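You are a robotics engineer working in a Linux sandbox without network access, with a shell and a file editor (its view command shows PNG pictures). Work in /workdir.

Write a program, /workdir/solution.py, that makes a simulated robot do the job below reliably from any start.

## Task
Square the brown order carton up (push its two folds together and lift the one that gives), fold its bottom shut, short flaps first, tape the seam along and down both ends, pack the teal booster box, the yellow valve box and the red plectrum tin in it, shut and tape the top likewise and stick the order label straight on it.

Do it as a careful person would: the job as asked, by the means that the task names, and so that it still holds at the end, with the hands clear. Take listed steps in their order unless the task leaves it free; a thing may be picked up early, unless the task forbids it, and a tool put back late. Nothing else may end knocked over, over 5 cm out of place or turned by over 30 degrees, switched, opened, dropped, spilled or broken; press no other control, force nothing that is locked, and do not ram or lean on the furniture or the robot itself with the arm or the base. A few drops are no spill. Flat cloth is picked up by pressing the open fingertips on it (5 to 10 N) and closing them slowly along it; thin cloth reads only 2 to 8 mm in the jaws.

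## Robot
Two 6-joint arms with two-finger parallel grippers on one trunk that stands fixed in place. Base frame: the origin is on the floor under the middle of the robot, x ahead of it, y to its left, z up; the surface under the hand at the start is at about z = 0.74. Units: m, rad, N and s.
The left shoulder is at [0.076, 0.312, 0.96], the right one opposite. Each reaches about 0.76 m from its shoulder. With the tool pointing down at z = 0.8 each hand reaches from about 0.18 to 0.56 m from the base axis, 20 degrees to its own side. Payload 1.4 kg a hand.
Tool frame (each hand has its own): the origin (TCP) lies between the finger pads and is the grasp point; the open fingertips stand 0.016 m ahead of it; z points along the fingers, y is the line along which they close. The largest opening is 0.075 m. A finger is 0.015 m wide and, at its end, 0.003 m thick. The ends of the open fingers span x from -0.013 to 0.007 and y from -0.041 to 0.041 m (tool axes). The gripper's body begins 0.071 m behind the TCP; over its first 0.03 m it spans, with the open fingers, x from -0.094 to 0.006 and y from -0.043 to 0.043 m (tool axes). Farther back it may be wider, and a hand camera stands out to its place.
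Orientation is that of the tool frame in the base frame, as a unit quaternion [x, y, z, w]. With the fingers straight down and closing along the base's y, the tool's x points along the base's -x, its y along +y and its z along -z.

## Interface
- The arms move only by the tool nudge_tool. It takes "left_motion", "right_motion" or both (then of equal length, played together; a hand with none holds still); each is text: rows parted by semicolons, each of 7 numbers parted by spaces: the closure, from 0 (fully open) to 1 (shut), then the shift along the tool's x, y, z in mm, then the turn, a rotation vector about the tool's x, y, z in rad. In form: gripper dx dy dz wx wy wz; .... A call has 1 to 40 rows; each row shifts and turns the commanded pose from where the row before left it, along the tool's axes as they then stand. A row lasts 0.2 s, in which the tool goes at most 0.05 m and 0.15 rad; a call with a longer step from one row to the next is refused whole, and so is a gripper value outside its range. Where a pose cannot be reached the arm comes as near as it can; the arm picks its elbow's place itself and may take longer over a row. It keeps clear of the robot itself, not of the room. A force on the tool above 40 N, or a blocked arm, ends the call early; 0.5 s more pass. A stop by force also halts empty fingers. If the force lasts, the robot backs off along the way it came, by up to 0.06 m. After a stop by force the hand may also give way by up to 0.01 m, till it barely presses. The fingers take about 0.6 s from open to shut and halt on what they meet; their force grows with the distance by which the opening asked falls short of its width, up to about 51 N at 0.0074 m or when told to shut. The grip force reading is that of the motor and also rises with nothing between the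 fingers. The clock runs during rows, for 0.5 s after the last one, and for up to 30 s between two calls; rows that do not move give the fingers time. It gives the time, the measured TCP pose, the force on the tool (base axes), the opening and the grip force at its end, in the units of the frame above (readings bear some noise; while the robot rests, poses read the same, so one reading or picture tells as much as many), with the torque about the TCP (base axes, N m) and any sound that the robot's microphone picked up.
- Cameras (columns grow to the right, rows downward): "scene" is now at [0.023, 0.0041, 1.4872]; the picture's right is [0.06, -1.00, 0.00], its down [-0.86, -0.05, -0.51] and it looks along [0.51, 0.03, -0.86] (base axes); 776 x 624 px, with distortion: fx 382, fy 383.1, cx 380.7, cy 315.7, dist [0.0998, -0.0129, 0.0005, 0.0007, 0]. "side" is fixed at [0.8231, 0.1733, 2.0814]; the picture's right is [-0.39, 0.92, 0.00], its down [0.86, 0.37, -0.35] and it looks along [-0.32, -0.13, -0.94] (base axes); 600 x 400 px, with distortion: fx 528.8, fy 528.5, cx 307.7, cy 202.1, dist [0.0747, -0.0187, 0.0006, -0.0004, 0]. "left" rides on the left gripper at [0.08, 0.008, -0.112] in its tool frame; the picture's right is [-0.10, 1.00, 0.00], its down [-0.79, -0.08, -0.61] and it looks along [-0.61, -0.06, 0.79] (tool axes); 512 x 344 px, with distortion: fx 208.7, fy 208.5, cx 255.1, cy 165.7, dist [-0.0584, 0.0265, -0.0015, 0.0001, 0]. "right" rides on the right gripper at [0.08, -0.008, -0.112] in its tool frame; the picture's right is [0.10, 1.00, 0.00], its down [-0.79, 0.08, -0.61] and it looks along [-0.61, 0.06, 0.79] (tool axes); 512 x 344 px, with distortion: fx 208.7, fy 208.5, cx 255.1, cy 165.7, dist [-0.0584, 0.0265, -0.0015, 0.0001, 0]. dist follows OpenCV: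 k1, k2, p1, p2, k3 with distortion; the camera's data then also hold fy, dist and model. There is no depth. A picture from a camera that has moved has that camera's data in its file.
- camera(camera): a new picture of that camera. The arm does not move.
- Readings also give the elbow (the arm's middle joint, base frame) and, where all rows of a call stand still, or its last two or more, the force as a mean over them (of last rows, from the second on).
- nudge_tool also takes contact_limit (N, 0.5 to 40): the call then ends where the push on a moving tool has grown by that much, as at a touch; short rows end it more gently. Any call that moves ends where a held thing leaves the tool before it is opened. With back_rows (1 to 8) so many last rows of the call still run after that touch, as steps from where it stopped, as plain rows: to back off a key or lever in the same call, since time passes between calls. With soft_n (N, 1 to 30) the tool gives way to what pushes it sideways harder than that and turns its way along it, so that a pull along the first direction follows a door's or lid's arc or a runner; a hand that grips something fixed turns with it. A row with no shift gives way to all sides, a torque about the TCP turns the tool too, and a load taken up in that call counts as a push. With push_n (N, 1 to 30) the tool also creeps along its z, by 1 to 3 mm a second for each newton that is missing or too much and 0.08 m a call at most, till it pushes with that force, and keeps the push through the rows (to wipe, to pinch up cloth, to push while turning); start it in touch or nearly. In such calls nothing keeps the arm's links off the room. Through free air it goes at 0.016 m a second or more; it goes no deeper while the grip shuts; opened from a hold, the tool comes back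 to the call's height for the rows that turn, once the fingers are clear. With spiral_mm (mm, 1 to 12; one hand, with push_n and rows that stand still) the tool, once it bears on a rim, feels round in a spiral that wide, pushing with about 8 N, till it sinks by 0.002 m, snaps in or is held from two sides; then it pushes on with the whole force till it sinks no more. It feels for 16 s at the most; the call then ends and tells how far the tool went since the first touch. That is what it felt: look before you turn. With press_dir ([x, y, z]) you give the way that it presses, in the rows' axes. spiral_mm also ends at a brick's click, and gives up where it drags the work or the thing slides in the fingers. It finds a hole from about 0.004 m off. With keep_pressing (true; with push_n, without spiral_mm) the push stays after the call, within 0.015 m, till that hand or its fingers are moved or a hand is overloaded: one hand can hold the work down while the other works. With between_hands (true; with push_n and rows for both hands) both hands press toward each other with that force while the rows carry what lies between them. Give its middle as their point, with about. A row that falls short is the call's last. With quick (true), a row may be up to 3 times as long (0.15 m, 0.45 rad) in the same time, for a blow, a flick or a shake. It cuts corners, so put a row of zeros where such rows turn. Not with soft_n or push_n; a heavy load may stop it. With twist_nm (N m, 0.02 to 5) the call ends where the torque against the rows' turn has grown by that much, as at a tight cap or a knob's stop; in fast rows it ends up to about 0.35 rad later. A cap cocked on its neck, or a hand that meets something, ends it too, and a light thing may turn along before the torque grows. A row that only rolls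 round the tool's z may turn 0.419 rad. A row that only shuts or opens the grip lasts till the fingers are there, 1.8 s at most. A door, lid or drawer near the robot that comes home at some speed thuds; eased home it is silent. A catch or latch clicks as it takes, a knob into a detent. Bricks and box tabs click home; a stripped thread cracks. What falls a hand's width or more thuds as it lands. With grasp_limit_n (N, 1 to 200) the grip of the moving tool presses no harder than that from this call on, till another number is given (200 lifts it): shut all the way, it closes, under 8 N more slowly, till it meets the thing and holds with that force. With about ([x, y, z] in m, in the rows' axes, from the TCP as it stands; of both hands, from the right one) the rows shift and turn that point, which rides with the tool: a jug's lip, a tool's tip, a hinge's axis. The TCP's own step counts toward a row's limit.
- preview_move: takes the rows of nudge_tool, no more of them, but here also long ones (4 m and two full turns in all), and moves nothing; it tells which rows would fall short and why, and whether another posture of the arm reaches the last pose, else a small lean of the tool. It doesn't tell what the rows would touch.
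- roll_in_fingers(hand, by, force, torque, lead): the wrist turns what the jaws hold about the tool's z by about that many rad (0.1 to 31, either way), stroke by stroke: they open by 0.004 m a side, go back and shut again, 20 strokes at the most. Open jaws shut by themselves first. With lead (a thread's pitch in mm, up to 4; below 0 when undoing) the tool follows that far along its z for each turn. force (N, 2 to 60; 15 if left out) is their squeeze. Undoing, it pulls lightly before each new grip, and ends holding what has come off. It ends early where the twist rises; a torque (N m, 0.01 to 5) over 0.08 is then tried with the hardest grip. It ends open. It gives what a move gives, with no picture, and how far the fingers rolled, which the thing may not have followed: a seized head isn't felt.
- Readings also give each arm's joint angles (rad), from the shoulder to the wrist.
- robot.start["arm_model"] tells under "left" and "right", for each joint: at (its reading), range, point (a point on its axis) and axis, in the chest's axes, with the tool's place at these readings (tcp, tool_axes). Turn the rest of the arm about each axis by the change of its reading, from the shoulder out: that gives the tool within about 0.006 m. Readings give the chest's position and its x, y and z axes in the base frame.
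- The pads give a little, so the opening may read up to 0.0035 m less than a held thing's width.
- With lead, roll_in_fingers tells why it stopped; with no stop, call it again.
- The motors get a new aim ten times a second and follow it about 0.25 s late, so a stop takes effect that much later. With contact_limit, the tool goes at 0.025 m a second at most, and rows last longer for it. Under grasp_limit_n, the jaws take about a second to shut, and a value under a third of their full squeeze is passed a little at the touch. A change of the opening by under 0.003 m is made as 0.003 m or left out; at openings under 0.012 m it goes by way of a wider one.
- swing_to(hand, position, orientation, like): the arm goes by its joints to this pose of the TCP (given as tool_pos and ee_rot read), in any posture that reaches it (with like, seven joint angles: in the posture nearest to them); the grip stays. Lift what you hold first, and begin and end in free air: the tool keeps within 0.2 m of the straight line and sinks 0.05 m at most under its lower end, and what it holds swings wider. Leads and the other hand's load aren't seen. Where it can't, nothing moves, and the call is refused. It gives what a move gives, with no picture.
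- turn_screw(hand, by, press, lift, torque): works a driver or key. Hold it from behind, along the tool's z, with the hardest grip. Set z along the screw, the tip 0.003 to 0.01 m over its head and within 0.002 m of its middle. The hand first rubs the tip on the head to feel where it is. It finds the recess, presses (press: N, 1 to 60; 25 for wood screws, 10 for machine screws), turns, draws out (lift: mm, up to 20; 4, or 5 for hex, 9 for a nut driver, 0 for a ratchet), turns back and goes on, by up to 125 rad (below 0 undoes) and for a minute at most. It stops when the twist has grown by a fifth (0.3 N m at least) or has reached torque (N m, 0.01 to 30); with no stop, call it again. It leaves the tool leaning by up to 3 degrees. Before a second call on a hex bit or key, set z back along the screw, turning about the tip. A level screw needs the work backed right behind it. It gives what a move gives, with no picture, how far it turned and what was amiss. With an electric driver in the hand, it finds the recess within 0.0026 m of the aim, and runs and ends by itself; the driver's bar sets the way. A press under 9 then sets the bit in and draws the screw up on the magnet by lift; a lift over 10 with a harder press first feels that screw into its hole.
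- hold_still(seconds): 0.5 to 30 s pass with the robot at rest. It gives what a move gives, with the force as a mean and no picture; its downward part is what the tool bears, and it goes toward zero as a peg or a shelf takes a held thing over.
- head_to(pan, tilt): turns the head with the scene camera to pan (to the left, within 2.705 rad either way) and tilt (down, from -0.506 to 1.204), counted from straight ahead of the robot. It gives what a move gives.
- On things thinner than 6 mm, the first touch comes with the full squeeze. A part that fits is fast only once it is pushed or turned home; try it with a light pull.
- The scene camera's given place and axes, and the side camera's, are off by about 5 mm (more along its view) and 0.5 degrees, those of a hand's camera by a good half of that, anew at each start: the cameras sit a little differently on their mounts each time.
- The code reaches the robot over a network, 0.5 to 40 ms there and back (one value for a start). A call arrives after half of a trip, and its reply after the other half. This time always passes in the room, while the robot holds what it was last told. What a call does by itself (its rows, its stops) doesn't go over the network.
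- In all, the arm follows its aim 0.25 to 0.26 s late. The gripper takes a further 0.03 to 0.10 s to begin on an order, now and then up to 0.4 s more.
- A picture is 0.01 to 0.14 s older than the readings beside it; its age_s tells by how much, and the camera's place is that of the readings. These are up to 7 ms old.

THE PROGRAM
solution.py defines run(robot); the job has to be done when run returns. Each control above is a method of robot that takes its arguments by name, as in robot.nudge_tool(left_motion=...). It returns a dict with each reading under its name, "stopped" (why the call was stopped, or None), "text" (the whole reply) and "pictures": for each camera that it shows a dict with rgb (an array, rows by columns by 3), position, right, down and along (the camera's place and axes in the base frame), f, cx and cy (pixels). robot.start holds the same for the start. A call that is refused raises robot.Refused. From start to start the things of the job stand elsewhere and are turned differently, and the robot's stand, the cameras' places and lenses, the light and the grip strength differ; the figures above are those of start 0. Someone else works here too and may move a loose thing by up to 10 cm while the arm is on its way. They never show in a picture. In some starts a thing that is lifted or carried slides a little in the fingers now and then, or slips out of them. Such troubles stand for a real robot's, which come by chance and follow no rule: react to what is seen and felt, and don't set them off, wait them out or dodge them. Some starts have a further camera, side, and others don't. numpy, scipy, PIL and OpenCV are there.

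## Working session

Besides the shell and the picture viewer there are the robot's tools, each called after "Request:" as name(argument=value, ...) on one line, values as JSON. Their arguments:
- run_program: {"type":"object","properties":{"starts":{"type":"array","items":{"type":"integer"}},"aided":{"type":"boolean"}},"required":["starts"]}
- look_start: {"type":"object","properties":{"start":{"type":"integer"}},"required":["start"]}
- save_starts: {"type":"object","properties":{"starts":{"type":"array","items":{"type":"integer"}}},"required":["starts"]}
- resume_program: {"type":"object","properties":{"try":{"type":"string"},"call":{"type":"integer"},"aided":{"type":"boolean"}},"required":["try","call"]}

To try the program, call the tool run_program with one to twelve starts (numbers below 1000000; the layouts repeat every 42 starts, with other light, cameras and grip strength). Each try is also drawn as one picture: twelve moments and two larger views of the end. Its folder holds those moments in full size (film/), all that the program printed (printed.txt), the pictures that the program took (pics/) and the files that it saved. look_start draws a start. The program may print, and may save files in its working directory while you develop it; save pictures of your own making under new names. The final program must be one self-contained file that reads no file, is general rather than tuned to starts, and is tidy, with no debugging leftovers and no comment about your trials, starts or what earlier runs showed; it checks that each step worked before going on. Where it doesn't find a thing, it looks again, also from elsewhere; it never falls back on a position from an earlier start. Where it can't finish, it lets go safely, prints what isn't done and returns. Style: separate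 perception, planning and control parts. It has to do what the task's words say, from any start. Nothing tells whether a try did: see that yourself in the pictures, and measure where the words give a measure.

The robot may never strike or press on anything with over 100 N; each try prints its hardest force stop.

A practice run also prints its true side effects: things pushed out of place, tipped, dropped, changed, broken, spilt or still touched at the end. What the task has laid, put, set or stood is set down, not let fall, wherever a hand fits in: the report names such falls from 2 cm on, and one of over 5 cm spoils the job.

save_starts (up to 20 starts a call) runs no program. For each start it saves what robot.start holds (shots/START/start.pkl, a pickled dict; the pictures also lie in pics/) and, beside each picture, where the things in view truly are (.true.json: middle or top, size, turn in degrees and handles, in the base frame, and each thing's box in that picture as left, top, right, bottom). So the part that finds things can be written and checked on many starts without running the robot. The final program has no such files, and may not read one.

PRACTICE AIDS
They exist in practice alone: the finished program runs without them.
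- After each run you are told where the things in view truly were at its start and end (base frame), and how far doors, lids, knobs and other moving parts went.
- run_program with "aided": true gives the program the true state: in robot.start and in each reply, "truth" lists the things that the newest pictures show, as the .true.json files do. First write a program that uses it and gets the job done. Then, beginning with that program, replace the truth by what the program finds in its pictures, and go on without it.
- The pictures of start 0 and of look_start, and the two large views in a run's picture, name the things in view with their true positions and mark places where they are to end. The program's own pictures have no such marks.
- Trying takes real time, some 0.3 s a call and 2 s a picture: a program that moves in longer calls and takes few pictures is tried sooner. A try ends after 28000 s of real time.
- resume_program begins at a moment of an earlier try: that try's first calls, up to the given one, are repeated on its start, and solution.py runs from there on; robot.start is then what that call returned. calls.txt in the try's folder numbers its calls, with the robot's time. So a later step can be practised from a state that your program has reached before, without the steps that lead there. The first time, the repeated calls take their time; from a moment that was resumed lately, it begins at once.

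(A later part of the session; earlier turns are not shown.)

```bash
cd /workdir; cat dev/moves.py
```

```text
# ======================================================================================
# Planning: how the hands are held
# ======================================================================================
def resting(hand):
    """Drawn back to the side, out of the head camera's view of the table."""
    out = heading(-40 * side(hand))
    return pose(shoulder(hand) + 0.22 * out + 0.06 * Z, pointing(out, 70))


SIGHTING = np.array([[0.2, 0.4, 1.7, 0.9, 1.3, 0.2], [0.3, 0.7, 1.7, 0.4, 0.6, 1.4], [0.6, 0.1, 2.4, -0.1, 1.7, 1.6],     # joint angles in
                     [0.9, 0.6, 1.1, 1.2, 1.8, 1.2], [1.0, 0.7, 1.6, 1.0, 2.5, -0.1], [0.5, 0.3, 1.8, 0.9, 1.2, -1.3]])   # which a hand sees the table


def leaning(towards, lean):
    """The tool pointing down with its tip swung this way, along which the jaws close."""
    return axes(sin(lean) * towards - cos(lean) * Z, x=np.cross(towards, Z))


def direction(C, local):
    return C[:3, :3] @ np.asarray(local, float)


class Drag:
    """Slides the carton over the table under two fingertips."""

    def __init__(self, start, end, spots):
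        self.start, self.end, self.spots = start, end, spots
        line = unit(direction(blend(start, end, 0.5), (spots['right'] - spots['left']) * (1, 1, 0)))
        self.R = {h: eased(h, [at(start, p), at(end, p) + 0.04 * Z, at(start, p) + 0.04 * Z], leaning(line, -20 * side(h)))
                  for h, p in spots.items()}

    def goals(self, done, press=0.0, pull=0.0, up=0.0):
        before, now, after = (blend(self.start, self.end, done + d) for d in (-0.01, 0, 0.01))
        ways = {h: at(after, p) - at(before, p) for h, p in self.spots.items()}
        longest = max(map(np.linalg.norm, ways.values()))
        return {h: touch(at(now, p) + up * Z, self.R[h], pull * ways[h] / longest - press * Z) for h, p in self.spots.items()}


class Squaring:
    """Raises the flat carton to a tube: the left tip stands against the left fold, the right hand takes the other.
    The carton only gives if the line of the push runs through both creases, so each fold is met by a fingertip's edge."""
    START = ((2, 8), (8, 13))                                       # degrees, N
    RAISE = ((50, 12), (65, 10), (80, 8))
    FLAT = 18                                                       # degrees, up to which it counts as flat
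    AWAY = 0.03                                                     # from the right fold, where the hand comes down
    STOP = NAIL - 0.003 * Y

    def __init__(self, C, force):
        self.C, self.along = C, C[:3, 0]
        self.give = ((8, force), (16, force - 3), (25, 15), (35, 13))
        self.left = eased('left', [self.left_fold() + up * Z for up in (0, 0.025)], leaning(self.along, 27))

    @staticmethod
    def opening(angle):
        return float(np.interp(angle, (35, 80), (JAWS, 0.05)))

    def pad(self, angle):
        return NAIL - self.opening(angle) / 2 * Y - np.interp(angle, (16, 50), (0, 0.004)) * Z

    def right(self, angle):
        lean = np.interp(angle, (2, 12, 35, 65), (20, 15, 16, 30))
        return eased('right', [self.corner(a) + 0.03 * Z for a in (0, angle)], leaning(self.along, -lean))

    def left_fold(self):
        return at(self.C, (-LENGTH / 2, 0, 0))

    def corner(self, angle):
        return at(self.C, (LENGTH / 2 + WIDTH * cos(angle), 0, BOARD + WIDTH * sin(angle)))

    def stop(self, push=0.0, press=0.0, back=0.0, up=0.0):
        return touch(self.left_fold() - back * self.along + up * Z, self.left, push * self.along - press * Z, self.STOP)

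    def beside(self, angle, back, up, press=0.0):
        return touch(self.corner(angle) + back * self.along + up * Z, self.right(angle), -press * Z, self.pad(angle))

    def push(self, angle, force, rise):
        line = unit(self.corner(angle) - self.left_fold() - BOARD * Z)
        return {'left': self.stop(force * line @ self.along, 4),
                'right': touch(self.corner(angle) + rise * Z, self.right(angle), -force * line, self.pad(angle))}

    def straddle(self, angle, press=0.0, torque=0.4):
        """The right hand astride the upper right corner, one tip on the top and one on the wall."""
        up, over = cos(angle) * self.along + sin(angle) * Z, cos(angle) * Z - sin(angle) * self.along
        pitch, outer = max(55, angle / 2), NAIL - self.opening(angle) / 2 * Y
        below = self.opening(angle) * cos(pitch) / sin(angle)
        place = self.corner(angle) - below * up - BOARD * over
        R = eased('right', place, leaning(self.along, pitch - 90), outer, margin=0.15)
        return Goal(pose(place - R @ outer, R), torque / (WIDTH - below / 2) * over - press * Z)


def standing_up(tube, end, done, lift, bend=25):
    """The right hand's pose while it tips the tube onto its far end, holding the upper flap at the near end."""
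    floor = blend(tube, end, done)
    R = floor[:3, :3] @ turn(X, -90 * done)
    middle = floor[:3, 3] + (np.abs(R[2]) @ (END, HEIGHT / 2 + FLAP, FLANK) + lift) * Z
    hinge, flap = np.array([0.01, -HEIGHT / 2, FLANK - BOARD / 2]), -turn(X, 15 * done - 25)[:, 1]
    grip = pose(hinge + 0.05 * flap, turn(X, 15 * done - bend) @ axes(cos(58) * Y - sin(58) * X, y=-Z))
    return pose(middle, R) @ grip


ENDS = {'left': -X, 'right': X}
FLANKS = {'left': Y, 'right': -Y}


def on_flap(C, level, out, angle, along, off=0.0):
    """A place on the outer face of the flap on this side, folded in by this angle, and that face's normal."""
    hinge = at(C, out * (END - BOARD / 2, FLANK - BOARD / 2, 0) + level * Z)
    out = direction(C, out)
    normal = sin(angle) * Z + cos(angle) * out
    return hinge + along * (cos(angle) * Z - sin(angle) * out) + (BOARD / 2 + off) * normal, normal


class ShortFlaps:
    """Both are pushed at once, slanting down, so that the table keeps the carton from sliding or shearing. If only one
    gives, that one braces the carton, and its hand can stand against the wall while the other flap is started."""

    def __init__(self, C, level):
        self.C, self.level = C, level

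    def _press(self, hand, angle, force, off, along=None, steepness=50):
        along = along or np.interp(angle, (75, 125), (0.055, 0.045))
        place, normal = on_flap(self.C, self.level, ENDS[hand], angle, along, off)
        R = pointing(-direction(self.C, ENDS[hand]), np.interp(angle, (0, 100, 140), (steepness, 62, 72)))
        return touch(place, eased(hand, place, R, margin=0.15), -force * normal)

    def one(self, hand, angle, force=0.0, off=0.0):
        other = other_hand(hand)
        return {hand: self._press(hand, angle, force, off, None, 36), other: self._press(other, 0, force * cos(angle), off, -0.017, 36)}

    def both(self, angle, force=0.0, off=0.0):
        return {h: self._press(h, angle, force, off) for h in HANDS}

    def clear(self):
        return {h: goal.shifted(0.05 * Z) for h, goal in self.both(0, off=0.04).items()}


class LongFlap:
    """One hand folds the long flap on its side, the other stands against the opposite side, just above its hinge if
    the flap there is still upright. Each pushes along the line from its wrist to its tip, in which the arm is stiffest.
    The packed boxes keep the near short flap from being creased deeply, so it springs up and would jam a long flap.
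    Then the other hand holds it down: astride the opposite long flap while that is upright, else through that flap."""
    PUSHES = ((8, 5.5), (18, 6.5), (30, 7), (42, 7.5), (55, 8), (70, 8.5), (82, 9), (90, 11))     # degrees, N

    def __init__(self, C, level, hand, other_angle):
        self.C, self.level, self.hand, self.other = C, level, hand, other_hand(hand)
        self.stop = 0.015 if other_angle < 25 else -0.017
        self.astride, self.through = level == UPRIGHT and other_angle < 25, level == UPRIGHT and other_angle >= 25
        self.openings = {hand: 0, self.other: 0.04 * self.astride}
        self.play = dict.fromkeys(HANDS, 0.0)

    @property
    def inward(self):
        return {h: -direction(self.C, out) for h, out in FLANKS.items()}

    def _straddle(self, force, off, up=0.0):
        inward, along = self.inward[self.other], self.C[:3, 0]
        place = at(self.C, (FLANK + min(off, 0.016) - self.play[self.other]) * FLANKS[self.other] + (-0.052, 0, self.level - 0.006 + up))
        R = axes(sin(13) * along + sin(4) * inward - Z, x=-along)
        return touch(place, eased(self.other, place, R, axis=R[:, 1]), force * inward - 1.5 * Z * (not up), NAIL - side(self.other) * 0.02 * Y)

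    def _press(self, hand, angle, along, force, off, brace=0.0):
        if self.astride and hand == self.other:
            return self._straddle(force, off)
        place = on_flap(self.C, self.level, FLANKS[hand], angle, along, off)[0] + self.play[hand] * self.inward[hand]
        place -= 0.025 * self.astride * self.C[:3, 0]
        normal, facing = (on_flap(self.C, self.level, FLANKS[hand], a, 0)[1] for a in (0.92 * angle, np.clip(angle - 10, 15, 65)))
        R = axes(sin(13) * self.C[:3, 0] - cos(13) * facing, x=-self.C[:3, 0])
        return touch(place, eased(hand, place, R, margin=0.15, axis=R[:, 1]), brace * self.inward[hand] - force * normal)

    def clear(self):
        goals = {h: self._press(h, 0, 0.08, 0, 0.055) for h in HANDS}
        return {**goals, self.other: self._straddle(0, 0.016, 0.115)} if self.astride else goals

    def walls(self, force=0.0, off=0.0):
        return {h: self._press(h, 0, -0.02, force, off) for h in HANDS}

    def goals(self, angle, force=0.0, off=0.0, shift=0.0, other_angle=90):
        flap = self._press(self.hand, angle, np.interp(angle, (0, 30, 90), (0.054, 0.058, 0.052)), force, off)
        brace = force * cos(0.92 * angle)
        other = (self._press(self.other, other_angle, 0.045, 9 * (not off), off, 0.6 * brace) if self.through
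                 else self._press(self.other, 0, self.stop, brace, off))
        return {self.hand: flap.shifted(shift * self.inward[self.hand]), self.other: other}

    def way_in(self):
        return [self.walls(off=0.014), *[self.goals(0, off=0.014, other_angle=a) for a in (0, 35, 70)[:1 + 2 * self.through]], self.goals(0, 1)]

    def way_out(self, angle, shift):
        return [self.goals(a, off=off, shift=shift, other_angle=b) for a, off, b in ((0.72 * angle, 0.005, 65), (0.39 * angle, 0.03, 35))]


def plan_turning(C, target, level):
    """The hand that carries the carton by one of its long flaps, and its way: all of it, or as much as a hand can reach."""
    def way(part, out, ahead, pitch):
        back = 0.025 * ahead * (pitch < 40)                          # keeps the hand's camera clear of the corner
        return [pose(on_flap(T, level, out, 0, 0.052, -BOARD / 2)[0] - back * T[:3, 0], pointing(ahead * T[:3, 0], pitch))
                for T in (blend(C, target, done) for done in np.linspace(0, part, 8))]

    def margin(option):
        hand, poses = option
        return min(0.1, *(solve(hand, T)[1] for T in [*poses, shifted(poses[0], 0.07 * Z), shifted(poses[-1], 0.07 * Z)]))

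    for part in (1, 0.6, 0.3):
        best = max(((hand, way(part, out, ahead, pitch)) for ahead in (1, -1)
                    for pitch in ((45, 35, 60, 75) if level == BOTTOM_UP else (60, 45, 35, 75))
                    for hand in HANDS for out in (-Y, Y)), key=margin)
        if margin(best) > 0:
            return best
    raise Failed('the carton is out of reach')


class Lane:
    """The tape's way over the carton: s runs along the seam towards the robot, z up from the carton's top."""
    WALL, TOP = END + ROLLER_RADIUS, ROLLER_RADIUS                   # of the roller's middle
    FLEX = 0.0011                                                    # m / N that the roller yields unread

    def __init__(self, C, level):
        self.travel, self.across = -C[:3, 0], -C[:3, 1]
        self.top, self.tail, self.grip = at(C, (level + BOARD / 2) * Z), TAILS[level], TAPING
        self.ahead = self.higher = 0.0                               # of the reading, from the roller itself
        self.drift = self.sag = 0.0                                  # of the arm, from where it is sent

    def place(self, s, z, aside=0.0):
        return self.top + s * self.travel + aside * self.across + z * Z

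    def gun(self, s, z, lean, forward=0.0, up=0.0, aside=0.0):
        """The roller at this place, the gun standing on it and leaning towards the robot."""
        R = axes(self.across, x=-sin(lean) * self.travel - cos(lean) * Z)
        place = self.place(s + self.ahead, z + self.higher + self.sag * (z < -0.025), aside - self.drift)
        return Goal(pose(place - R @ ROLLER, R) @ self.grip, forward * self.travel + up * Z, at(inv(self.grip), ROLLER))

    def roller(self, tool):
        """Its s, its z, and how far it is to the side."""
        place = at(tool @ inv(self.grip), ROLLER) - self.top
        return place @ self.travel - self.ahead, place[2] - self.higher, place @ self.across

    def over_both_flaps(self, z, press=0.0, aside=0.0):
        return touch(self.place(0.05, z, aside), pointing(-self.travel, 60), -press * Z)

    def beside_the_tape(self, z, press=0.0):
        R = eased('left', self.place(0, 0, -0.062), pointing(turn(Z, 40) @ self.across, 48), axis=Z)
        return touch(self.place(0, z, -0.062), R, -press * Z)


ROLLING = 1


class Flip:
    """Turns the carton end over end: it is lifted between two fingertips beside its centre of gravity, swings round,
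    and is drawn down over its lowest edge. The right hand rolls along, so that the friction at its tip helps.
    A stage tells how far the tips are towards the robot, their height, and that roll."""
    WHOLE = ((-0.032, 0.083, 0), (-0.005, 0.13, 25), (0.01, 0.16, 60), (-0.005, 0.198, 90), (-0.03, 0.198, 115),
             (-0.03, 0.172, 115), (0.0, 0.168, 115), (0.02, 0.153, 115), (0.04, 0.132, 115), (0.058, 0.105, 115))
    HALF = ((0.003, 0.108, 0), (0.02, 0.135, 25), (0.02, 0.165, 60), (-0.03, 0.165, 90),
            (-0.03, 0.14, 90), (-0.01, 0.12, 90), (0.01, 0.098, 90))

    def __init__(self, C, quarters):
        self.C = C
        self.stages = np.array(self.HALF) * (quarters, 1, max(quarters, 0)) if quarters else np.array(self.WHOLE)
        self.middle = np.array([0.03 * quarters, 0.12, 0])
        self.inward = {h: -direction(C, out) for h, out in FLANKS.items()}
        self.play = dict.fromkeys(HANDS, 0.0)
        self.corner = {h: NAIL + np.clip(0.05 * self._axes(h, *self.stages[0])[:, 0] @ self.inward[h], -0.007, 0.007) * X for h in HANDS}

    def _axes(self, hand, s, z, roll):
        down, inward = 5 + roll * ROLLING if hand == 'right' else 22, self.inward[hand]
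        if hand == 'right' and not ROLLING:
            inward = turn(Z, 20) @ inward
        R = axes(cos(14) * inward - sin(14) * Z, x=-cos(down) * self.C[:3, 0] - sin(down) * Z)
        return eased(hand, [self.place(hand, s, z, off) for off in (0, 0.02)], R, margin=0.15, axis=Z)

    def place(self, hand, s, z, off):
        return at(self.C, (FLANK + off - self.play[hand]) * FLANKS[hand] + (-s, 0, z))

    def clasp(self, s, z, roll, force=0.0, off=0.0):
        """A hand that stands at a slant meets the wall with the corner of its tip."""
        return {h: touch(self.place(h, s, z, off), self._axes(h, s, z, roll), force * (0.1 * Z + self.inward[h]), self.corner[h])
                for h in HANDS}

    def walls(self, force=0.0, off=0.0):
        return self.clasp(*self.middle, force, off)

    def clear(self, s):
        places = {h: self.place(h, s, 0.2, 0.05) for h in HANDS}
        return {h: touch(p, eased(h, p, self._axes(h, s, 0.2, 0), margin=0.15, axis=Z)) for h, p in places.items()}


def tilted(along, tilt, lean):
    """The tool pointing down with its x along this line, its tip swung that way by tilt and to the left by lean."""
    return turn(along, lean) @ pointing(along, 90 - tilt)


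def gap_to_carton(balls, C, height):
    """From a hand whose balls have their middles at these places."""
    return (outside(np.abs(at(inv(C), balls) - height / 2 * Z) - (END, FLANK, height / 2)) - HAND_BALLS[:, 3]).min(axis=-1)


def moving_cost(room, C, spot):
    gaps = [room.gap(blend(C, spot, f), (-END, -FLANK), (END, FLANK)) for f in (0.5, 1)]
    front, (distance, angle) = at(spot, corners((-END, -FLANK, 0), (END, FLANK, 0)))[:, 0].min(), apart(C, spot)
    return lack(*gaps, front + 0.04 - room.edge, wanted=0.02) + 0.6 * (distance > 0) + (distance / 0.12) ** 2 + (angle / 60) ** 2


class Packing:
    """The left hand takes an item across its width and sets it on the carton's floor. The hand is nearly as long as
    the carton, so an item that goes to an end is held off its middle. A manner tells which way along the item the
    hand faces as it picks, its tilt and its lean."""
    PLACES = {'teal booster box': (0.026, 1, 0),                     # the grip along the item, its row, the least tilt
              'yellow valve box': (0.037, -1, 0),
              'red plectrum tin': (-0.022, -1, 25)}

    def __init__(self, name, item, C, manner=(1, 0, 0)):
        self.item, self.C, self.manner, self.size = item, C, manner, ITEMS[name]
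        self.off_middle, self.row, least = self.PLACES[name]
        self.tilt = next((deg for deg in range(least, 45, 2) if solve('left', self._tool(1, 1, 0.05, deg))[1] > 0.06), 45)

    def picking(self, way, tilt, lean):
        along, height = way * self.item[:3, 0], self.size[2] / 2 + 0.016 - min(0.022, self.size[2] - 0.005)
        return pose(self.item[:3, 3] + self.off_middle * along + height * Z, tilted(along, tilt, lean))

    @property
    def pick(self):
        return self.picking(*self.manner)

    @property
    def held(self):
        way, tilt, _ = self.manner
        return inv(self.picking(way, tilt, 0)) @ pose(self.item[:3, 3], axes(Z, x=way * self.item[:3, 0]))

    def _tool(self, ahead, aside, z, tilt):
        """Once it is all the way ahead, the hand's camera is clear of the near flap."""
        s = min(0.04, 0.08 * cos(tilt) + 0.112 * sin(tilt) - 0.083) - 0.005 * (1 - ahead) * np.sign(tilt - 10)
        lateral = aside * self.row * (WIDTH / 2 - self.size[1] / 2 - 0.016)
        return pose(at(self.C, (s, lateral, z)), tilted(self.C[:3, 0], tilt, 12 * aside * self.row))

    def _holding(self, ahead, aside, z):
        """With the item's lowest corner at this height."""
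        for tilt in range(self.tilt, 60):
            T = self._tool(ahead, aside, z, self.tilt)
            T = pose(T[:3, 3], self._tool(ahead, aside, z, tilt)[:3, :3])
            T = shifted(T, (T[2, 3] - at(T @ self.held, corners(-self.size / 2, self.size / 2))[:, 2].min()) * Z)
            if solve('left', T)[1] > 0.05:
                break
        return T

    def way_in(self):
        return [self._holding(*stage) for stage in ((0, 0, UPRIGHT + FLAP + 0.025), (0, 0, 0.14), (0, 0.3, 0.09), (1, 1, 0.06), (1, 1, FLOOR))]

    def raised(self, height):
        """Above the tray."""
        place = self.pick[:3, 3] * (1, 1, 0) + height * Z
        return pose(place, eased('left', place, self.pick[:3, :3], ZERO))


def plan_packing(room, name, item, C, movable=True):
    """How to take the item, and where the carton has to stand to be out of that hand's way and within its reach."""
    manners = np.array(list(itertools.product((1, -1), range(-21, 46, 3), range(-21, 22, 3))))
    picks = list(itertools.starmap(Packing(name, item, C).picking, manners))
    balls = np.array([balls_of(T) for T in picks])
    margins = np.array([min(solve('left', shifted(T, up * Z))[1] for up in (0, 0.06)) for T in picks])
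    awkward = 5 * lack(margins, wanted=0.1) + lack(room.gap_to_hand(balls), wanted=0.01) + abs(manners[:, 2]) / 10
    spots = [flat_pose(x, y, deg) for x in np.arange(0.34, 0.49, 0.02) for y in np.arange(-0.13, 0.08, 0.01) for deg in range(-50, 1, 10)]
    best, least = None, np.inf
    for price, spot in sorted(((moving_cost(room, C, spot), spot) for spot in [C] + spots * movable), key=lambda pair: pair[0]):
        if price >= least:
            break
        plan = Packing(name, item, spot)
        costs = (price + awkward + ((plan.tilt - Packing.PLACES[name][2]) / 6) ** 2 + ((manners[:, 1] - plan.tilt) / 12) ** 2
                 + 3 * lack(gap_to_carton(balls, spot, UPRIGHT + FLAP)))
        if costs.min() < least:
            best, least, plan.manner = plan, costs.min(), tuple(manners[costs.argmin()])
    say('packing', best.C[:2, 3], yaw_of(best.C), best.tilt, best.manner, least)
    return best


class Labelling:
    """The right hand pinches the end of the label that stands out from its feeder, peels it upward and lays it on the
    carton far end first. The left hand presses it on."""
    BITE, FREE = 0.01, 0.102                                         # of the label in the jaws, and ahead of them
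    PEEL = ((0.002, 0.015, 30), (0.008, 0.035, 40), (0.018, 0.06, 45), (0.03, 0.09, 45), (0.03, 0.13, 35))
    MIDDLE = np.array([0.0, -0.028, UPRIGHT + BOARD / 2])

    def __init__(self, label, C, roll, swivel):
        self.label, self.C, self.roll, self.swivel = label, C, roll, swivel

    def _grip(self, frame, place, pitch):
        R = turn(Y, pitch - 27) @ turn(Z, self.swivel) @ axes(cos(27) * X - sin(27) * Z, x=self.roll * Y)
        return touch(at(frame, place), frame[:3, :3] @ R).T

    def pinch(self, ahead=0.0, up=0.0, pitch=27):
        return self._grip(self.label, (self.BITE - LABEL[0] / 2 + ahead, 0, up), pitch)

    def way_to_pinch(self):
        T = self.pinch()
        return [shifted(T, up * Z - back * T[:3, 2]) for back, up in ((0.05, 0.07), (0.04, 0), (0, 0))]

    def lay(self, slope, up=0.0, back=0.0):
        far_end = self.MIDDLE + LABEL[0] / 2 * X
        return self._grip(self.C, far_end + self.FREE * (sin(slope) * Z - cos(slope) * X) + (-back, 0, up), 30)

    def press(self, along, force=0.0, up=0.0, across=0.0):
        R = eased('left', at(self.C, self.MIDDLE + [[-0.05, 0, 0], [0.05, 0, 0.05]]), pointing(direction(self.C, heading(-70)), 38), axis=Z)
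        return touch(at(self.C, self.MIDDLE + (along, across, up)), R, -force * Z)

    def cost(self):
        way = self.way_to_pinch()
        margin = min(solve('right', T)[1] for T in way + [self.pinch(*self.PEEL[3]), self.lay(42, 0.02), self.lay(4, back=0.04)])
        gap = min(gap_to_carton(balls_of(T), self.C, UPRIGHT + BOARD) for T in way)
        return 3 * lack(margin, wanted=0.15) + 3 * lack(gap) + (self.swivel / 15) ** 2


def plan_labelling(room, label, C):
    """How to take the label, and where the carton has to stand to be out of that hand's way and within its reach."""
    spots = [flat_pose(x, y, deg) for x in np.arange(0.34, 0.5, 0.02) for y in np.arange(-0.12, 0.13, 0.02) for deg in range(-40, 31, 10)]
    best, least = None, np.inf
    for price, spot in sorted(((moving_cost(room, C, spot), spot) for spot in [C] + spots), key=lambda pair: pair[0]):
        if price >= least:
            break
        for roll, swivel in itertools.product((1, -1), (0, -12, 12, -24, 24)):
            plan = Labelling(label, spot, roll, swivel)
            total = price + plan.cost() if price + (swivel / 15) ** 2 < least else np.inf
            if total < least:
                best, least = plan, total
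    return best
```

```bash
cd /workdir; sed -n 1,300p dev/steps.py
```

```text
# ======================================================================================
# Control
# ======================================================================================
class Job:
    """Each step looks, plans, acts and checks its result. One that fails its check is begun anew."""
    TRIES = 6

    def __init__(self, robot):
        self.arms = Arms(robot)
        self.eyes = Eyes(robot, self.arms)
        self.room = self.spot = self.crosswise = self.parking = None
        self.carton = self.flaps = self.gun = self.gun_home = self.gun_grip = None
        self.level, self.lifted = BOTTOM_UP, set()
        self.crease, self.squeeze = -0.0005, 23                      # where (m, upward) and how hard (N) the right fold is pushed

    def steps(self):
        def shutting(end):
            return [('folding the short flaps of the ' + end, self.fold_short_flaps),
                    ('folding the long flaps of the ' + end, self.fold_long_flaps), ('taping the ' + end, self.tape)]

        return [('finding the things', self.survey), ('squaring the carton up', self.square_up),
                ('standing the carton on end', self.stand_up), *shutting('bottom'), ('turning the carton over', self.turn_over),
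                *[('packing the ' + name, functools.partial(self.pack, name)) for name in Packing.PLACES], *shutting('top'),
                ('putting the tape gun back', self.put_gun_back), ('sticking the label on', self.stick_label)]

    def attempt(self, step):
        for tries_left in reversed(range(self.TRIES)):
            try:
                return step()
            except Failed as trouble:
                say('RETRY', self.arms.state['t'], trouble)
                self.let_go()
                if not tries_left:
                    raise

    def let_go(self):
        """Lifts both hands clear from wherever they are, and lays the gun down if it is still held."""
        arms = self.arms
        arms.relax()
        if self.gun_grip is not None and arms.width('right') < 0.012:
            self.gun_grip, arms.load['right'] = None, NO_LOAD
        free = HANDS if self.gun_grip is None else ('left',)
        with contextlib.suppress(Failed):
            arms.opening.update({h: min(JAWS, arms.width(h) + 0.015) for h in free})
            arms.move(rest=3, **{h: arms.pose(h) for h in HANDS})
        for hand in HANDS:
            with contextlib.suppress(Failed):
                T, point = arms.pose(hand), NAIL if hand in free else at(inv(self.gun_grip), ROLLER)
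                above = shifted(T, max(0.0, CLEAR - at(T, point)[2]) * Z)
                arms.move(step=0.02, **{hand: pose(above[:3, 3], eased(hand, above[:3, 3], T[:3, :3], ZERO))})
        with contextlib.suppress(Failed):
            self.withdraw(*free)
            if self.gun_grip is not None:
                self.park_gun()

    def withdraw(self, *hands):
        self.arms.relax()
        self.arms.swing(**{h: resting(h) for h in hands or HANDS})
        for hand in hands or HANDS:
            if not near(self.arms.pose(hand), resting(hand), 0.012, 4):
                say('lost aim', hand, apart(self.arms.pose(hand), resting(hand)))
                self.arms.find_aim(hand)

    def approach_carton(self, **goals):
        check(self.arms.swing(**goals), 'the hands cannot get to the carton')
        check(not self.eyes.carton_has_moved(), 'the carton was moved')

    def look_at_carton(self, expected=None):
        self.carton, self.flaps = self.eyes.carton(self.level, yaw_of(self.carton if expected is None else expected))

    def survey(self):
        self.withdraw()
        self.eyes.calibrate_head()
        self.gun_home = self.gun = self.eyes.gun()
        self.room = self.eyes.room(self.gun).plus(at(self.eyes.label(), FEEDER_OUTLINE))
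        self.spot = plan_work_spot(self.crowded_room())
        self.crosswise = plan_crosswise(self.crowded_room(), self.spot)
        self.parking = plan_parking(self.room, self.gun_home, self.spot)
        say('spot', self.spot[:2, 3], yaw_of(self.spot), 'crosswise', self.crosswise[:2, 3], yaw_of(self.crosswise))
        for hand in HANDS:
            with contextlib.suppress(Failed):
                self.attempt(functools.partial(self.calibrate, hand))

    def calibrate(self, hand):
        """The hand looks at the flat carton from all sides, which tells how its arm's readings are off."""
        before, sights = self.eyes.tube()[0], []
        for posture in SIGHTING:
            self.arms.swing(**{hand: forward(hand, posture)})
            self.arms.wait(0.5)
            sights.append(self.eyes.sight(hand))
        self.withdraw(hand)
        check(near(self.eyes.tube()[0], before, 0.004, 1.5), 'the carton was moved')
        self.arms.correct(hand, self.eyes.misreading(hand, sights))

    def crowded_room(self):
        return self.room.plus(at(self.gun, GUN_OUTLINE))

    # ---------------------------------------------------------------- setting the carton up
    def drag(self, target, spots, pull, press):
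        arms, drag = self.arms, Drag(self.carton, target, spots)
        arms.opening.update(left=0, right=0)
        self.approach_carton(**drag.goals(0, up=0.07))
        arms.both([drag.goals(0, up=0.012)], step=0.02)
        arms.both([drag.goals(0, press=2), drag.goals(0, press)], step=0.008)
        arms.both([drag.goals(done, press, pull) for done in np.linspace(0, 1, 7)], step=0.01, rest=1)
        arms.both([drag.goals(1, press=3), drag.goals(1, up=0.01), drag.goals(1, up=0.07)], step=0.02)
        self.withdraw()

    def straighten_blank(self):
        for _ in range(3):
            target = plan_blank_spot(self.crowded_room(), self.carton)
            if near(self.carton, target, 0.008, 3):
                return
            self.drag(target, {'left': np.array([-0.05, 0, 0.0105]), 'right': np.array([0.19, 0, 0.0135])}, 1.8, 5)
            self.carton, _ = self.eyes.tube()

    def push_folds(self, plan, stages, rise):
        """Tells how far apart the two hands end."""
        for angle, force in stages:
            self.arms.opening['right'] = plan.opening(angle)
            self.arms.both([plan.push(angle, force, rise)], step=0.008, rest=1)
            peek(angle)
        return np.linalg.norm(self.arms.tip('right', plan.pad(angle)) - self.arms.tip('left', plan.STOP))

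    def meet_right_fold(self, plan):
        """Feels the table, and brings the fingertip to the fold at the height of its crease. Tells how much too high it is read."""
        arms = self.arms
        arms.move(left=plan.stop(press=1, back=0.014), right=plan.beside(2, plan.AWAY, -0.008, press=2.5), step=0.008, rest=1)
        rise = aim = arms.miss('right', plan.pad(0))[2] + self.crease
        arms.move(left=plan.stop(3, 4), right=plan.beside(2, plan.AWAY, aim), step=0.008)
        for _ in range(5):
            arms.move(right=[plan.beside(2, 0.016, aim), plan.beside(2, 0, aim)], step=0.004, rest=1)
            too_high = arms.miss('right', plan.pad(0))[2] + aim - rise
            say('too high', too_high)
            if abs(too_high) < 0.0013:
                break
            aim -= 0.8 * too_high
        return rise

    def raise_tube(self, plan, angle):
        """Pushes the folds together and lifts the right one. Pushed too high, the fingertip slips over the fold;
        pushed too low, the carton does not give."""
        arms = self.arms
        arms.opening.update(left=0, right=plan.opening(angle))
        self.approach_carton(left=plan.stop(back=0.014, up=0.09), right=plan.beside(angle, plan.AWAY, 0.09))
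        arms.move(left=plan.stop(back=0.014, up=0.015), right=plan.beside(angle, plan.AWAY, 0.012), step=0.02)
        if angle > plan.FLAT:
            arms.move(left=[plan.stop(press=1, back=0.014), plan.stop(3, 4)], right=plan.beside(angle, 0.02, -0.004), step=0.008)
            self.push_folds(plan, [(angle, 3)] + [stage for stage in plan.give + plan.RAISE if stage[0] > angle], -0.004)
            return
        rise = self.meet_right_fold(plan)
        for stage in plan.START:
            span = self.push_folds(plan, [stage], rise)
            if span < 0.335:
                say('rise', rise, 'span', span)
                self.crease -= 0.002
                raise Failed('the fingertip slipped over the fold')
        shrunk = span - self.push_folds(plan, plan.give, rise)
        say('rise', rise, 'span', span, 'shrunk', shrunk)
        if shrunk < 0.005:
            self.push_folds(plan, plan.START[::-1], rise)
            arms.move(left=[plan.stop(2, 2), plan.stop(back=0.012, up=0.004)],
                      right=[plan.beside(2, 0.004, rise), plan.beside(2, 0.018, rise)], step=0.01)
            self.crease, self.squeeze = self.crease + 0.0015, 26
            raise Failed('the flat carton does not open')
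        self.push_folds(plan, plan.RAISE, rise)

    def square_up(self):
        arms = self.arms
        self.carton, angle = self.eyes.tube()
        if angle <= Squaring.FLAT:
            self.straighten_blank()
        plan = Squaring(self.carton, self.squeeze)
        self.raise_tube(plan, min(angle, 75))
        arms.move(left=plan.stop(3, 4), right=plan.straddle(90, press=2), step=0.008)
        peek('straddle')
        shift = plan_shift(self.crowded_room(), self.carton, self.spot)
        if shift:
            say('shift', shift)
            arms.move(left=plan.stop(2, up=0.015), step=0.01)
            plan = Squaring(self.carton @ pose(shift * X), self.squeeze)
            arms.move(left=plan.stop(4, up=0.015), right=plan.straddle(90), step=0.01)
        arms.move(right=plan.straddle(95, press=6), step=0.01)
        arms.move(left=[plan.stop(back=0.02, up=0.025), plan.stop(back=0.14, up=0.2)])
        arms.move(right=[plan.straddle(angle, press=5) for angle in (110, 125, 135)], step=0.01)
        peek('over')
        arms.wait(9)
        arms.move(right=[plan.straddle(angle, torque=0.1).shifted(0.012 * Z) for angle in (125, 110, 95)], step=0.01)
        arms.shift(right=0.05 * (Z + plan.along), step=0.02)
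        self.withdraw()
        self.carton, angle = self.eyes.tube()
        check(angle > 78, 'the carton did not stay square')

    def stand_up(self):
        arms = self.arms
        if self.eyes.carton_stands():
            return self.look_at_carton(self.crosswise)
        self.carton, _ = self.eyes.tube()
        tube, end = self.carton, shifted(self.crosswise, 0.01 * X)
        before = shifted(standing_up(tube, end, 0, -0.012, 35), -0.038 * tube[:3, 1])
        arms.opening['right'] = JAWS
        self.approach_carton(right=shifted(before, 0.06 * Z))
        arms.move(right=[before, standing_up(tube, end, 0, -0.012)], step=0.015)
        arms.opening['right'] = 0
        arms.move(right=standing_up(tube, end, 0, 0), step=0.004, rest=2)
        say('width', arms.width('right'))
        peek('pinch', 'right')
        check(arms.width('right') > PINCHED, 'the hand missed the flap')
        arms.move(right=[standing_up(tube, end, done, 0.015) for done in np.linspace(0.1, 1, 10)], step=0.025, spin=0.1)
        arms.move(right=standing_up(tube, end, 1, -0.004), step=0.008)
        arms.jaws(right=0.04)
        arms.shift(right=0.055 * Z, step=0.015)
        self.withdraw('right')
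        self.look_at_carton(self.crosswise)

    def turn_carton(self, target, *within):
        """By a long flap. What a small move is seen to miss is allowed for in the next."""
        arms, lift, aim = self.arms, 0.003 * Z * (self.level == BOTTOM_UP), target
        self.look_at_carton()
        for _ in range(4):
            if near(self.carton, target, *within):
                return
            small = near(self.carton, target, 0.04, 15)
            hand, way = plan_turning(self.carton, aim, self.level)
            say('turning', hand, inv(self.carton)[1, :3] @ (way[0][:3, 3] - self.carton[:3, 3]), way[0][2, 2])
            arms.opening[hand] = 0.05
            self.approach_carton(**{hand: shifted(way[0], 0.08 * Z)})
            arms.move(step=0.015, **{hand: way[0]})
            arms.jaws(rest=2, **{hand: 0})
            check(arms.width(hand) > PINCHED, 'the hand missed the flap')
            arms.move(step=0.02, spin=0.08, **{hand: [shifted(T, lift) for T in way]})
            arms.strive(rounds=2, **{hand: way[-1]})
            peek('turned')
            arms.relax()
            arms.jaws(**{hand: 0.05})
            arms.shift(**{hand: 0.08 * Z})
            self.withdraw(hand)
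            self.look_at_carton(target)
            if small and near(self.carton, target, 0.04, 15):
                aim = target @ inv(self.carton) @ aim
        check(near(self.carton, target, 0.04, 12), 'the carton could not be brought to its place')

    def slide_carton(self, target, *within):
        """Between two fingertips on its long walls."""
        arms = self.arms
        self.look_at_carton()
        for _ in range(3):
            if near(self.carton, target, *within):
                return
            plan = LongFlap(self.carton, self.level, 'right', 90)
            arms.opening.update(plan.openings)
            self.approach_carton(**plan.clear())
            self.feel_walls(plan)
            for done in np.linspace(0, 1, 2 + steps_between(self.carton, target, 0.02, 0.1))[1:]:
                plan.C = blend(self.carton, target, done)
                arms.both([plan.walls(4)], step=0.008)
            arms.both([plan.walls(off=0.02), plan.clear()], step=0.015)
            self.withdraw()
            self.look_at_carton(target)
        check(near(self.carton, target, 0.04, 12), 'the carton could not be brought to its place')

    # ---------------------------------------------------------------- shutting an end
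    def fold_short_flaps(self):
        arms = self.arms
        self.turn_carton(self.crosswise, 0.03, 8)
        plan, standing = ShortFlaps(self.carton, self.level), [h for h in HANDS if self.flaps['ends'][h] < 45]
        arms.opening.update(left=0.04, right=0.04)
        self.approach_carton(**plan.clear())
        if len(standing) == 1:
            fold = functools.partial(plan.one, *standing)
            arms.both([fold(0, off=0.025)], step=0.02)
            arms.both([fold(0, 1), fold(0, 3), fold(25, 3.5), fold(50, 3.5), fold(85, 4)], step=0.008, rest=2)
            peek(standing)
            arms.both([fold(60, off=0.005), fold(25, off=0.02), fold(0, off=0.025)], step=0.02)
        arms.both([plan.both(0, off=0.03)])
        arms.both([plan.both(0, 3), plan.both(25, 3)], step=0.008)
        peek('started')
        arms.both([plan.both(50, 3), plan.both(75, 3), plan.both(100, 5), plan.both(140, 6)], step=0.01)
        peek('deep')
        arms.wait(8)
        arms.both([plan.both(90, off=0.005), plan.both(70, off=0.05)], step=0.015)
        arms.move(**plan.clear())
        self.withdraw()
        self.turn_carton(self.spot, 0.015, 5)
        check(min(self.flaps['ends'].values()) > 55, 'a short flap did not stay folded')

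    def fold_long_flaps(self):
        for hand in ('right', 'left'):
            self.slide_carton(self.spot, 0.04, 12)
            if self.flaps['flanks'][hand] < 40:
                self.fold_long_flap(hand)
                self.look_at_carton()
                check(self.flaps['flanks'][hand] > 40, 'a long flap did not stay folded')

    def feel_walls(self, plan):
        """The fingertips are not quite where they are read: clasping the carton tells by how much."""
        self.arms.both([plan.walls(off=0.02)], step=0.02)
        self.arms.both([plan.walls(4, off=-0.006)], step=0.008, rest=2)
```

```bash
cd /workdir; sed -n 300,580p dev/steps.py
```

```text
        self.arms.both([plan.walls(4, off=-0.006)], step=0.008, rest=2)
        for hand in HANDS:
            plan.play[hand] += self.arms.miss(hand) @ plan.inward[hand] + 0.006
        say('play', *plan.play.values())

    def fold_long_flap(self, hand):
        arms, plan = self.arms, LongFlap(self.carton, self.level, hand, self.flaps['flanks'][other_hand(hand)])
        arms.opening.update(plan.openings)
        self.approach_carton(**plan.clear())
        self.feel_walls(plan)
        arms.both(plan.way_in(), step=0.012)
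        shift = 0.0
        for angle, force in plan.PUSHES:
            arms.both([plan.goals(angle, force, shift=shift)], step=0.008, rest=1)
            shift = arms.miss(plan.other) @ plan.inward[hand]
            fpeek(angle, plan)
            if np.linalg.norm(arms.miss(hand)) > 0.025:
                arms.both([*plan.way_out(0, shift), plan.clear()], step=0.015)
                raise Failed('a long flap is stuck')
        arms.wait(9)
        arms.both(plan.way_out(90, shift), step=0.015)
        arms.move(**plan.clear())
        self.withdraw()

    # ---------------------------------------------------------------- the tape gun
    def take_gun(self, grip):
        arms = self.arms
        check(near(self.eyes.gun(), self.gun, 0.015, 7), 'the tape gun was moved')
        arms.opening['right'] = 0.06
        arms.swing(right=shifted(self.gun @ grip, 0.09 * Z))
        seen = self.eyes.gun_at_hand(self.gun)
        arms.move(right=[shifted(seen @ grip, 0.04 * Z), seen @ grip], step=0.02, rest=1)
        arms.jaws(right=0, rest=2)
        say('width', arms.width('right'))
        check(0.018 < arms.width('right') < 0.028, 'the hand missed the tape gun')
        self.gun_grip, arms.load['right'] = grip, (GUN_WEIGHT, at(inv(grip), GUN_BALANCE))

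    def lay_gun(self, target):
        arms, tool = self.arms, target @ self.gun_grip
        arms.move(right=shifted(tool, 0.025 * Z), step=0.02, spin=0.08)
        arms.move(right=tool, step=0.008)
        self.gun, self.gun_grip, arms.load['right'] = target, None, NO_LOAD
        arms.move(right=tool, rest=1)
        arms.jaws(right=0.06)
        arms.shift(right=0.1 * Z)
        self.withdraw('right')
        self.gun = self.eyes.gun()

    def move_gun(self, target):
        self.take_gun(plan_carrying(self.room, self.gun, target))
        self.arms.move(right=shifted(self.arms.goal['right'].T, 0.025 * Z), step=0.015)
        self.lay_gun(target)

    def park_gun(self):
        self.arms.swing(right=shifted(self.parking @ self.gun_grip, self.level * Z), step=0.025)
        self.lay_gun(self.parking)

    def put_gun_back(self):
        self.gun = self.eyes.gun()
        self.move_gun(self.gun_home)
        check(near(self.gun, self.gun_home, 0.03, 15), 'the tape gun is not back in its place')

    def roll(self, lane, *stages):
        """Moves the roller on, steers it back towards the seam, and tells its s and z."""
        self.arms.move(right=[lane.gun(*stage) for stage in stages], step=0.008, spin=0.05, rest=1)
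        s, z, aside = lane.roller(self.arms.pose('right'))
        lane.drift = np.clip(lane.drift + 0.5 * aside, -0.015, 0.015)
        gpeek('%.3f %.3f' % stages[-1][:2], lane)
        check(abs(s - stages[-1][0]) < 0.04, 'the tape gun is stuck')
        return s, z

    def tape_far_end(self, lane):
        """Up the wall and over the rim. The roller must not leave the card for long, so it feels its way over."""
        start = 0.009 - lane.tail                                    # the roller sinks as it is pressed on
        lane.sag = start - self.roll(lane, (-lane.WALL - 0.025, 0.0, 3), (-lane.WALL - 0.025, start, 3))[1]
        s, _ = self.roll(lane, (-lane.WALL - 0.015, start, 3), (-lane.WALL, start, 2, 2), (-lane.WALL, start, 2, 6))
        lane.ahead, lane.sag = s + lane.WALL - 6 * lane.FLEX, 0.0
        say('ahead', lane.ahead)
        self.roll(lane, (-lane.WALL, 0.02 - lane.tail, 2, 6, 1))
        self.arms.sounds.clear()
        self.roll(lane, (-lane.WALL, -0.014, 2, 5, 1))
        for z in np.arange(-0.004, 0.045, 0.003):
            s, height = self.roll(lane, (-lane.WALL + np.clip(0.6 * z, 0, 0.01), z, 2, 1.6))
            if s > -END + 0.007:
                break
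        s = min(s, -END + 0.009)
        self.roll(lane, (s + 0.002, height, 3, 0.4, -3), (s + 0.012, lane.TOP, 4, 0, -5))
        self.roll(lane, (-0.035, lane.TOP, 8, 0, -6))

    def feel_top(self, lane):
        """The gun is not quite where it is read. Touching the carton beside the seam tells its height."""
        self.arms.move(right=[lane.gun(-0.085, z, 3, 0, up, 0.06) for z, up in ((0.04, 0), (0.022, 0))], step=0.015)
        self.arms.move(right=lane.gun(-0.085, lane.TOP - 0.006, 3, 0, -4, 0.06), step=0.006, rest=2)
        gpeek('top', lane)
        lane.higher = lane.roller(self.arms.pose('right'))[1] - lane.TOP
        say('higher', lane.higher)
        self.arms.move(right=[lane.gun(-0.085, 0.04, 3, aside=0.06), lane.gun(-0.15, 0.04, 3)], step=0.015, rest=2)

    def sight_gun(self, lane, shape, z):
        """With the roller's height known, the head sees where the gun is. That changes as it leans."""
        tool = self.arms.pose('right')
        lane.grip = inv(self.eyes.held_gun(tool @ inv(lane.grip), shape, lane.place(0, z)[2])) @ tool
        lane.ahead = lane.higher = 0.0

    def tape_near_end(self, lane):
        """Over the rim, leaning so that the blade stays clear, and down the wall."""
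        self.roll(lane, (0.005, lane.TOP, 24, 0, -6))
        self.roll(lane, (0.035, lane.TOP, 38, 0, -6))
        self.roll(lane, (0.06, lane.TOP, 48, 0, -6))
        with contextlib.suppress(Failed):
            self.sight_gun(lane, TAPE_ROLL, lane.TOP - 0.002)
        self.roll(lane, (0.075, lane.TOP, 49, 0, -6))
        _, z = self.roll(lane, (0.09, lane.TOP, 49, 0, -5))
        lane.higher += z - lane.TOP + 2 * lane.FLEX
        for ahead in np.arange(0.1, END + 0.04, 0.005):
            s, z = self.roll(lane, (ahead, lane.TOP, 50, 0, -4))
            if z < 0:
                break
        lane.ahead += s - lane.WALL
        self.roll(lane, (lane.WALL, -0.005, 53, -1, -1.5), (lane.WALL, -0.012, 54, -4.5, -1))
        lane.sag = -0.03 - self.roll(lane, (lane.WALL, -0.03, 54, -5.5, -1))[1]
        self.roll(lane, (lane.WALL, -lane.tail - 0.004, 54, -5.5, -1))

    def cut_tape(self, lane):
        """Raising the gun brings its blade against the tape."""
        self.arms.sounds.clear()
        for lean in (44, 37, 30, 22):
            self.roll(lane, (lane.WALL, -lane.tail - 0.003, lean, -4))
            if 'snap' in self.arms.sounds:
                break
        self.arms.move(right=lane.gun(lane.WALL + 0.025, -lane.tail, 32), step=0.012)

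    def tape(self):
        arms, self.gun = self.arms, self.eyes.gun()
        if not near(self.gun, self.parking, 0.015, 7):
            self.move_gun(self.parking)
        self.slide_carton(self.spot, 0.022, 4)
        self.take_gun(TAPING)
        lane = Lane(self.carton, self.level)
        arms.move(right=shifted(arms.goal['right'].T, (self.level + 0.03) * Z), step=0.02)
        arms.opening['left'] = 0.065
        self.approach_carton(left=lane.over_both_flaps(0.08), right=lane.gun(-0.16, 0.03, 20, aside=0.12), step=0.025)
        arms.move(left=[lane.over_both_flaps(0.035, 4), lane.over_both_flaps(0.015, 10), lane.over_both_flaps(0, 16)], step=0.008)
        self.feel_top(lane)
        self.sight_gun(lane, GUN, lane.roller(arms.pose('right'))[1])
        self.tape_far_end(lane)
        taken = 'rip' in arms.sounds
        arms.move(left=[lane.over_both_flaps(0, 8), lane.over_both_flaps(0.015), lane.over_both_flaps(0.025, aside=-0.03)], step=0.01)
        arms.opening['left'] = 0
        arms.move(left=[lane.over_both_flaps(0.03, aside=-0.11), lane.beside_the_tape(0.03)])
        arms.move(left=[lane.beside_the_tape(0.005), lane.beside_the_tape(0, 18)], step=0.01)
        self.tape_near_end(lane)
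        whole = taken and 'snap' not in arms.sounds
        self.cut_tape(lane)
        arms.move(left=[lane.beside_the_tape(0), lane.beside_the_tape(0.04), lane.beside_the_tape(0.07).shifted(-0.08 * lane.across)], step=0.02)
        self.withdraw('left')
        arms.move(right=[lane.gun(lane.WALL + 0.025, 0.05, 25), lane.gun(-0.03, 0.06, 25, aside=0.13)], step=0.02)
        self.park_gun()
        self.look_at_carton()
        check(whole, 'the tape tore')
        check(self.eyes.seam_is_taped(self.carton, self.level), 'the tape does not cover the seam')

    # ---------------------------------------------------------------- turning over and packing
    def turn_over(self):
        arms = self.arms
        self.carton, quarters = self.eyes.overturning_carton(yaw_of(self.carton))
        if quarters == 0:
            self.slide_carton(self.spot, 0.035, 10)
        if quarters != 2:
            plan = Flip(self.carton, quarters)
            arms.opening.update(left=0, right=0)
            self.approach_carton(**plan.clear(plan.middle[0]))
            arms.both([plan.walls(off=0.04)], step=0.02)
            self.feel_walls(plan)
            arms.both([plan.walls(off=0.008), plan.clasp(*plan.stages[0], off=0.008)], step=0.01)
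            for stage in plan.stages:
                arms.both([plan.clasp(*stage, 4.5)], step=0.008, rest=1)
                flpeek(stage, plan)
            arms.both([plan.clasp(*plan.stages[-1], off=0.025)], step=0.012)
            arms.both([plan.clear(0)])
            self.withdraw()
            self.carton, quarters = self.eyes.overturning_carton(yaw_of(self.carton))
            check(quarters == 2, 'the carton did not swing right round')
        self.level = UPRIGHT
        self.look_at_carton()

    def plan_item(self, name):
        """Makes room for the left hand beside the item. None if the item is no longer outside the carton."""
        self.look_at_carton()
        try:
            item = self.eyes.item(name, self.gun, *[self.carton] * (name in self.lifted))
        except Failed:
            if name in self.lifted:
                return None
            raise
        self.turn_carton(plan_packing(self.crowded_room(), name, item, self.carton).C, 0.012, 5)
        return plan_packing(self.room, name, self.eyes.item(name, self.gun), self.carton, movable=False)

    def pack(self, name):
        arms, plan = self.arms, self.plan_item(name)
        if plan is None:
            return
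        arms.opening['left'] = min(JAWS, plan.size[1] + 0.028)
        arms.swing(left=plan.raised(Room.FURNITURE + 0.03))
        arms.move(left=shifted(plan.pick, 0.06 * Z), step=0.02, rest=1)
        plan.item = self.eyes.item_at_hand(name, plan.item)
        way = plan.way_in()
        arms.move(left=[shifted(plan.pick, 0.035 * Z), plan.pick], step=0.012, rest=1)
        arms.jaws(left=0, rest=2)
        width = arms.width('left')
        say(name, 'width', width, 'tilt', plan.tilt, plan.manner, arms.miss('left'))
        check(abs(width - plan.size[1:]).min() < 0.007, 'the hand missed the ' + name)
        self.lifted.add(name)
        arms.load['left'] = (1.0, plan.held[:3, 3])
        try:
            arms.move(left=shifted(plan.pick, 0.06 * Z), step=0.015)
            arms.move(left=plan.raised(way[0][2, 3]))
            self.approach_carton(left=way[0])
            arms.move(left=way[1:3], step=0.02)
            arms.move(left=way[3:], step=0.01, rest=1)
            peek('down')
        except Failed:
            if arms.width('left') > width - 0.01:
                self.take_back(plan, way[0][2, 3])
            raise
        finally:
            arms.load['left'] = NO_LOAD
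        arms.jaws(left=width + 0.012, rest=2)
        arms.move(left=way[-2:1:-1], step=0.02, rest=1)
        inside = self.eyes.item_is_inside(name, self.carton)
        ipeek()
        arms.move(left=way[1::-1], step=0.02)
        self.withdraw('left')
        check(inside, 'the %s is not in the carton' % name)

    def take_back(self, plan, height):
        """Sets the held item down where it came from."""
        T = self.arms.pose('left')
        self.arms.move(left=shifted(T, (height - T[2, 3]) * Z), step=0.02)
        self.arms.swing(left=plan.raised(height))
        self.arms.move(left=[shifted(plan.pick, 0.05 * Z), plan.pick], step=0.015)

    # ---------------------------------------------------------------- the label
    def stick_label(self):
        arms, label = self.arms, self.eyes.label()
        self.look_at_carton()
        plan = plan_labelling(self.crowded_room(), label, self.carton)
        say('plan', plan.C[:2, 3], yaw_of(plan.C), plan.roll, plan.swivel, plan.cost())
        for _ in range(2):
            if not near(self.carton, plan.C, 0.012, 4):
                top = UPRIGHT + BOARD / 2
                self.drag(plan.C, {'left': np.array([-0.07, 0.05, top]), 'right': np.array([0.05, -0.05, top])}, 2.5, 7)
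                self.look_at_carton(plan.C)
        plan.C, way = self.carton, plan.way_to_pinch()
        arms.opening.update(left=0, right=0.04)
        arms.swing(right=way[0])
        arms.move(right=way[1], step=0.012, rest=1)
        plan.label = pose(self.eyes.label_at_hand(label)[:3, 3], label[:3, :3])
        arms.strive(right=plan.pinch(), within=0.002, rounds=2)
        arms.jaws(right=0, rest=2)
        peek('pinch')
        say('width', arms.width('right'))
        arms.move(right=[plan.pinch(*stage) for stage in plan.PEEL], step=0.006)
        arms.relax()
        check(self.eyes.label_is_gone(plan.label), 'the hand missed the label')
        arms.swing(right=plan.lay(42, 0.04), step=0.02)
        ipeek('right')
        ipeek('scene')
        arms.move(right=[plan.lay(slope) for slope in (42, 30, 18, 8, 4)], step=0.006, rest=1)
        arms.swing(left=plan.press(0.01, up=0.05))
        arms.move(left=[plan.press(0.01, up=0.01), plan.press(0.01, 6)], step=0.01, rest=1)
        arms.jaws(right=0.012, rest=2)
        arms.move(right=plan.lay(4, 0.012, 0.04), step=0.005)
        arms.move(right=plan.lay(4, 0.08, 0.06))
        self.withdraw('right')
        arms.move(left=[plan.press(along, 5) for along in (0.05, -0.055)], step=0.012, rest=1)
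        arms.move(left=[plan.press(-0.055), plan.press(-0.055, up=0.07)])
        self.withdraw()
        ipeek('scene')
        self.look_at_carton()
        check(abs(yaw_of(self.eyes.label_on(self.carton))) < 10, 'the label is not straight')
```

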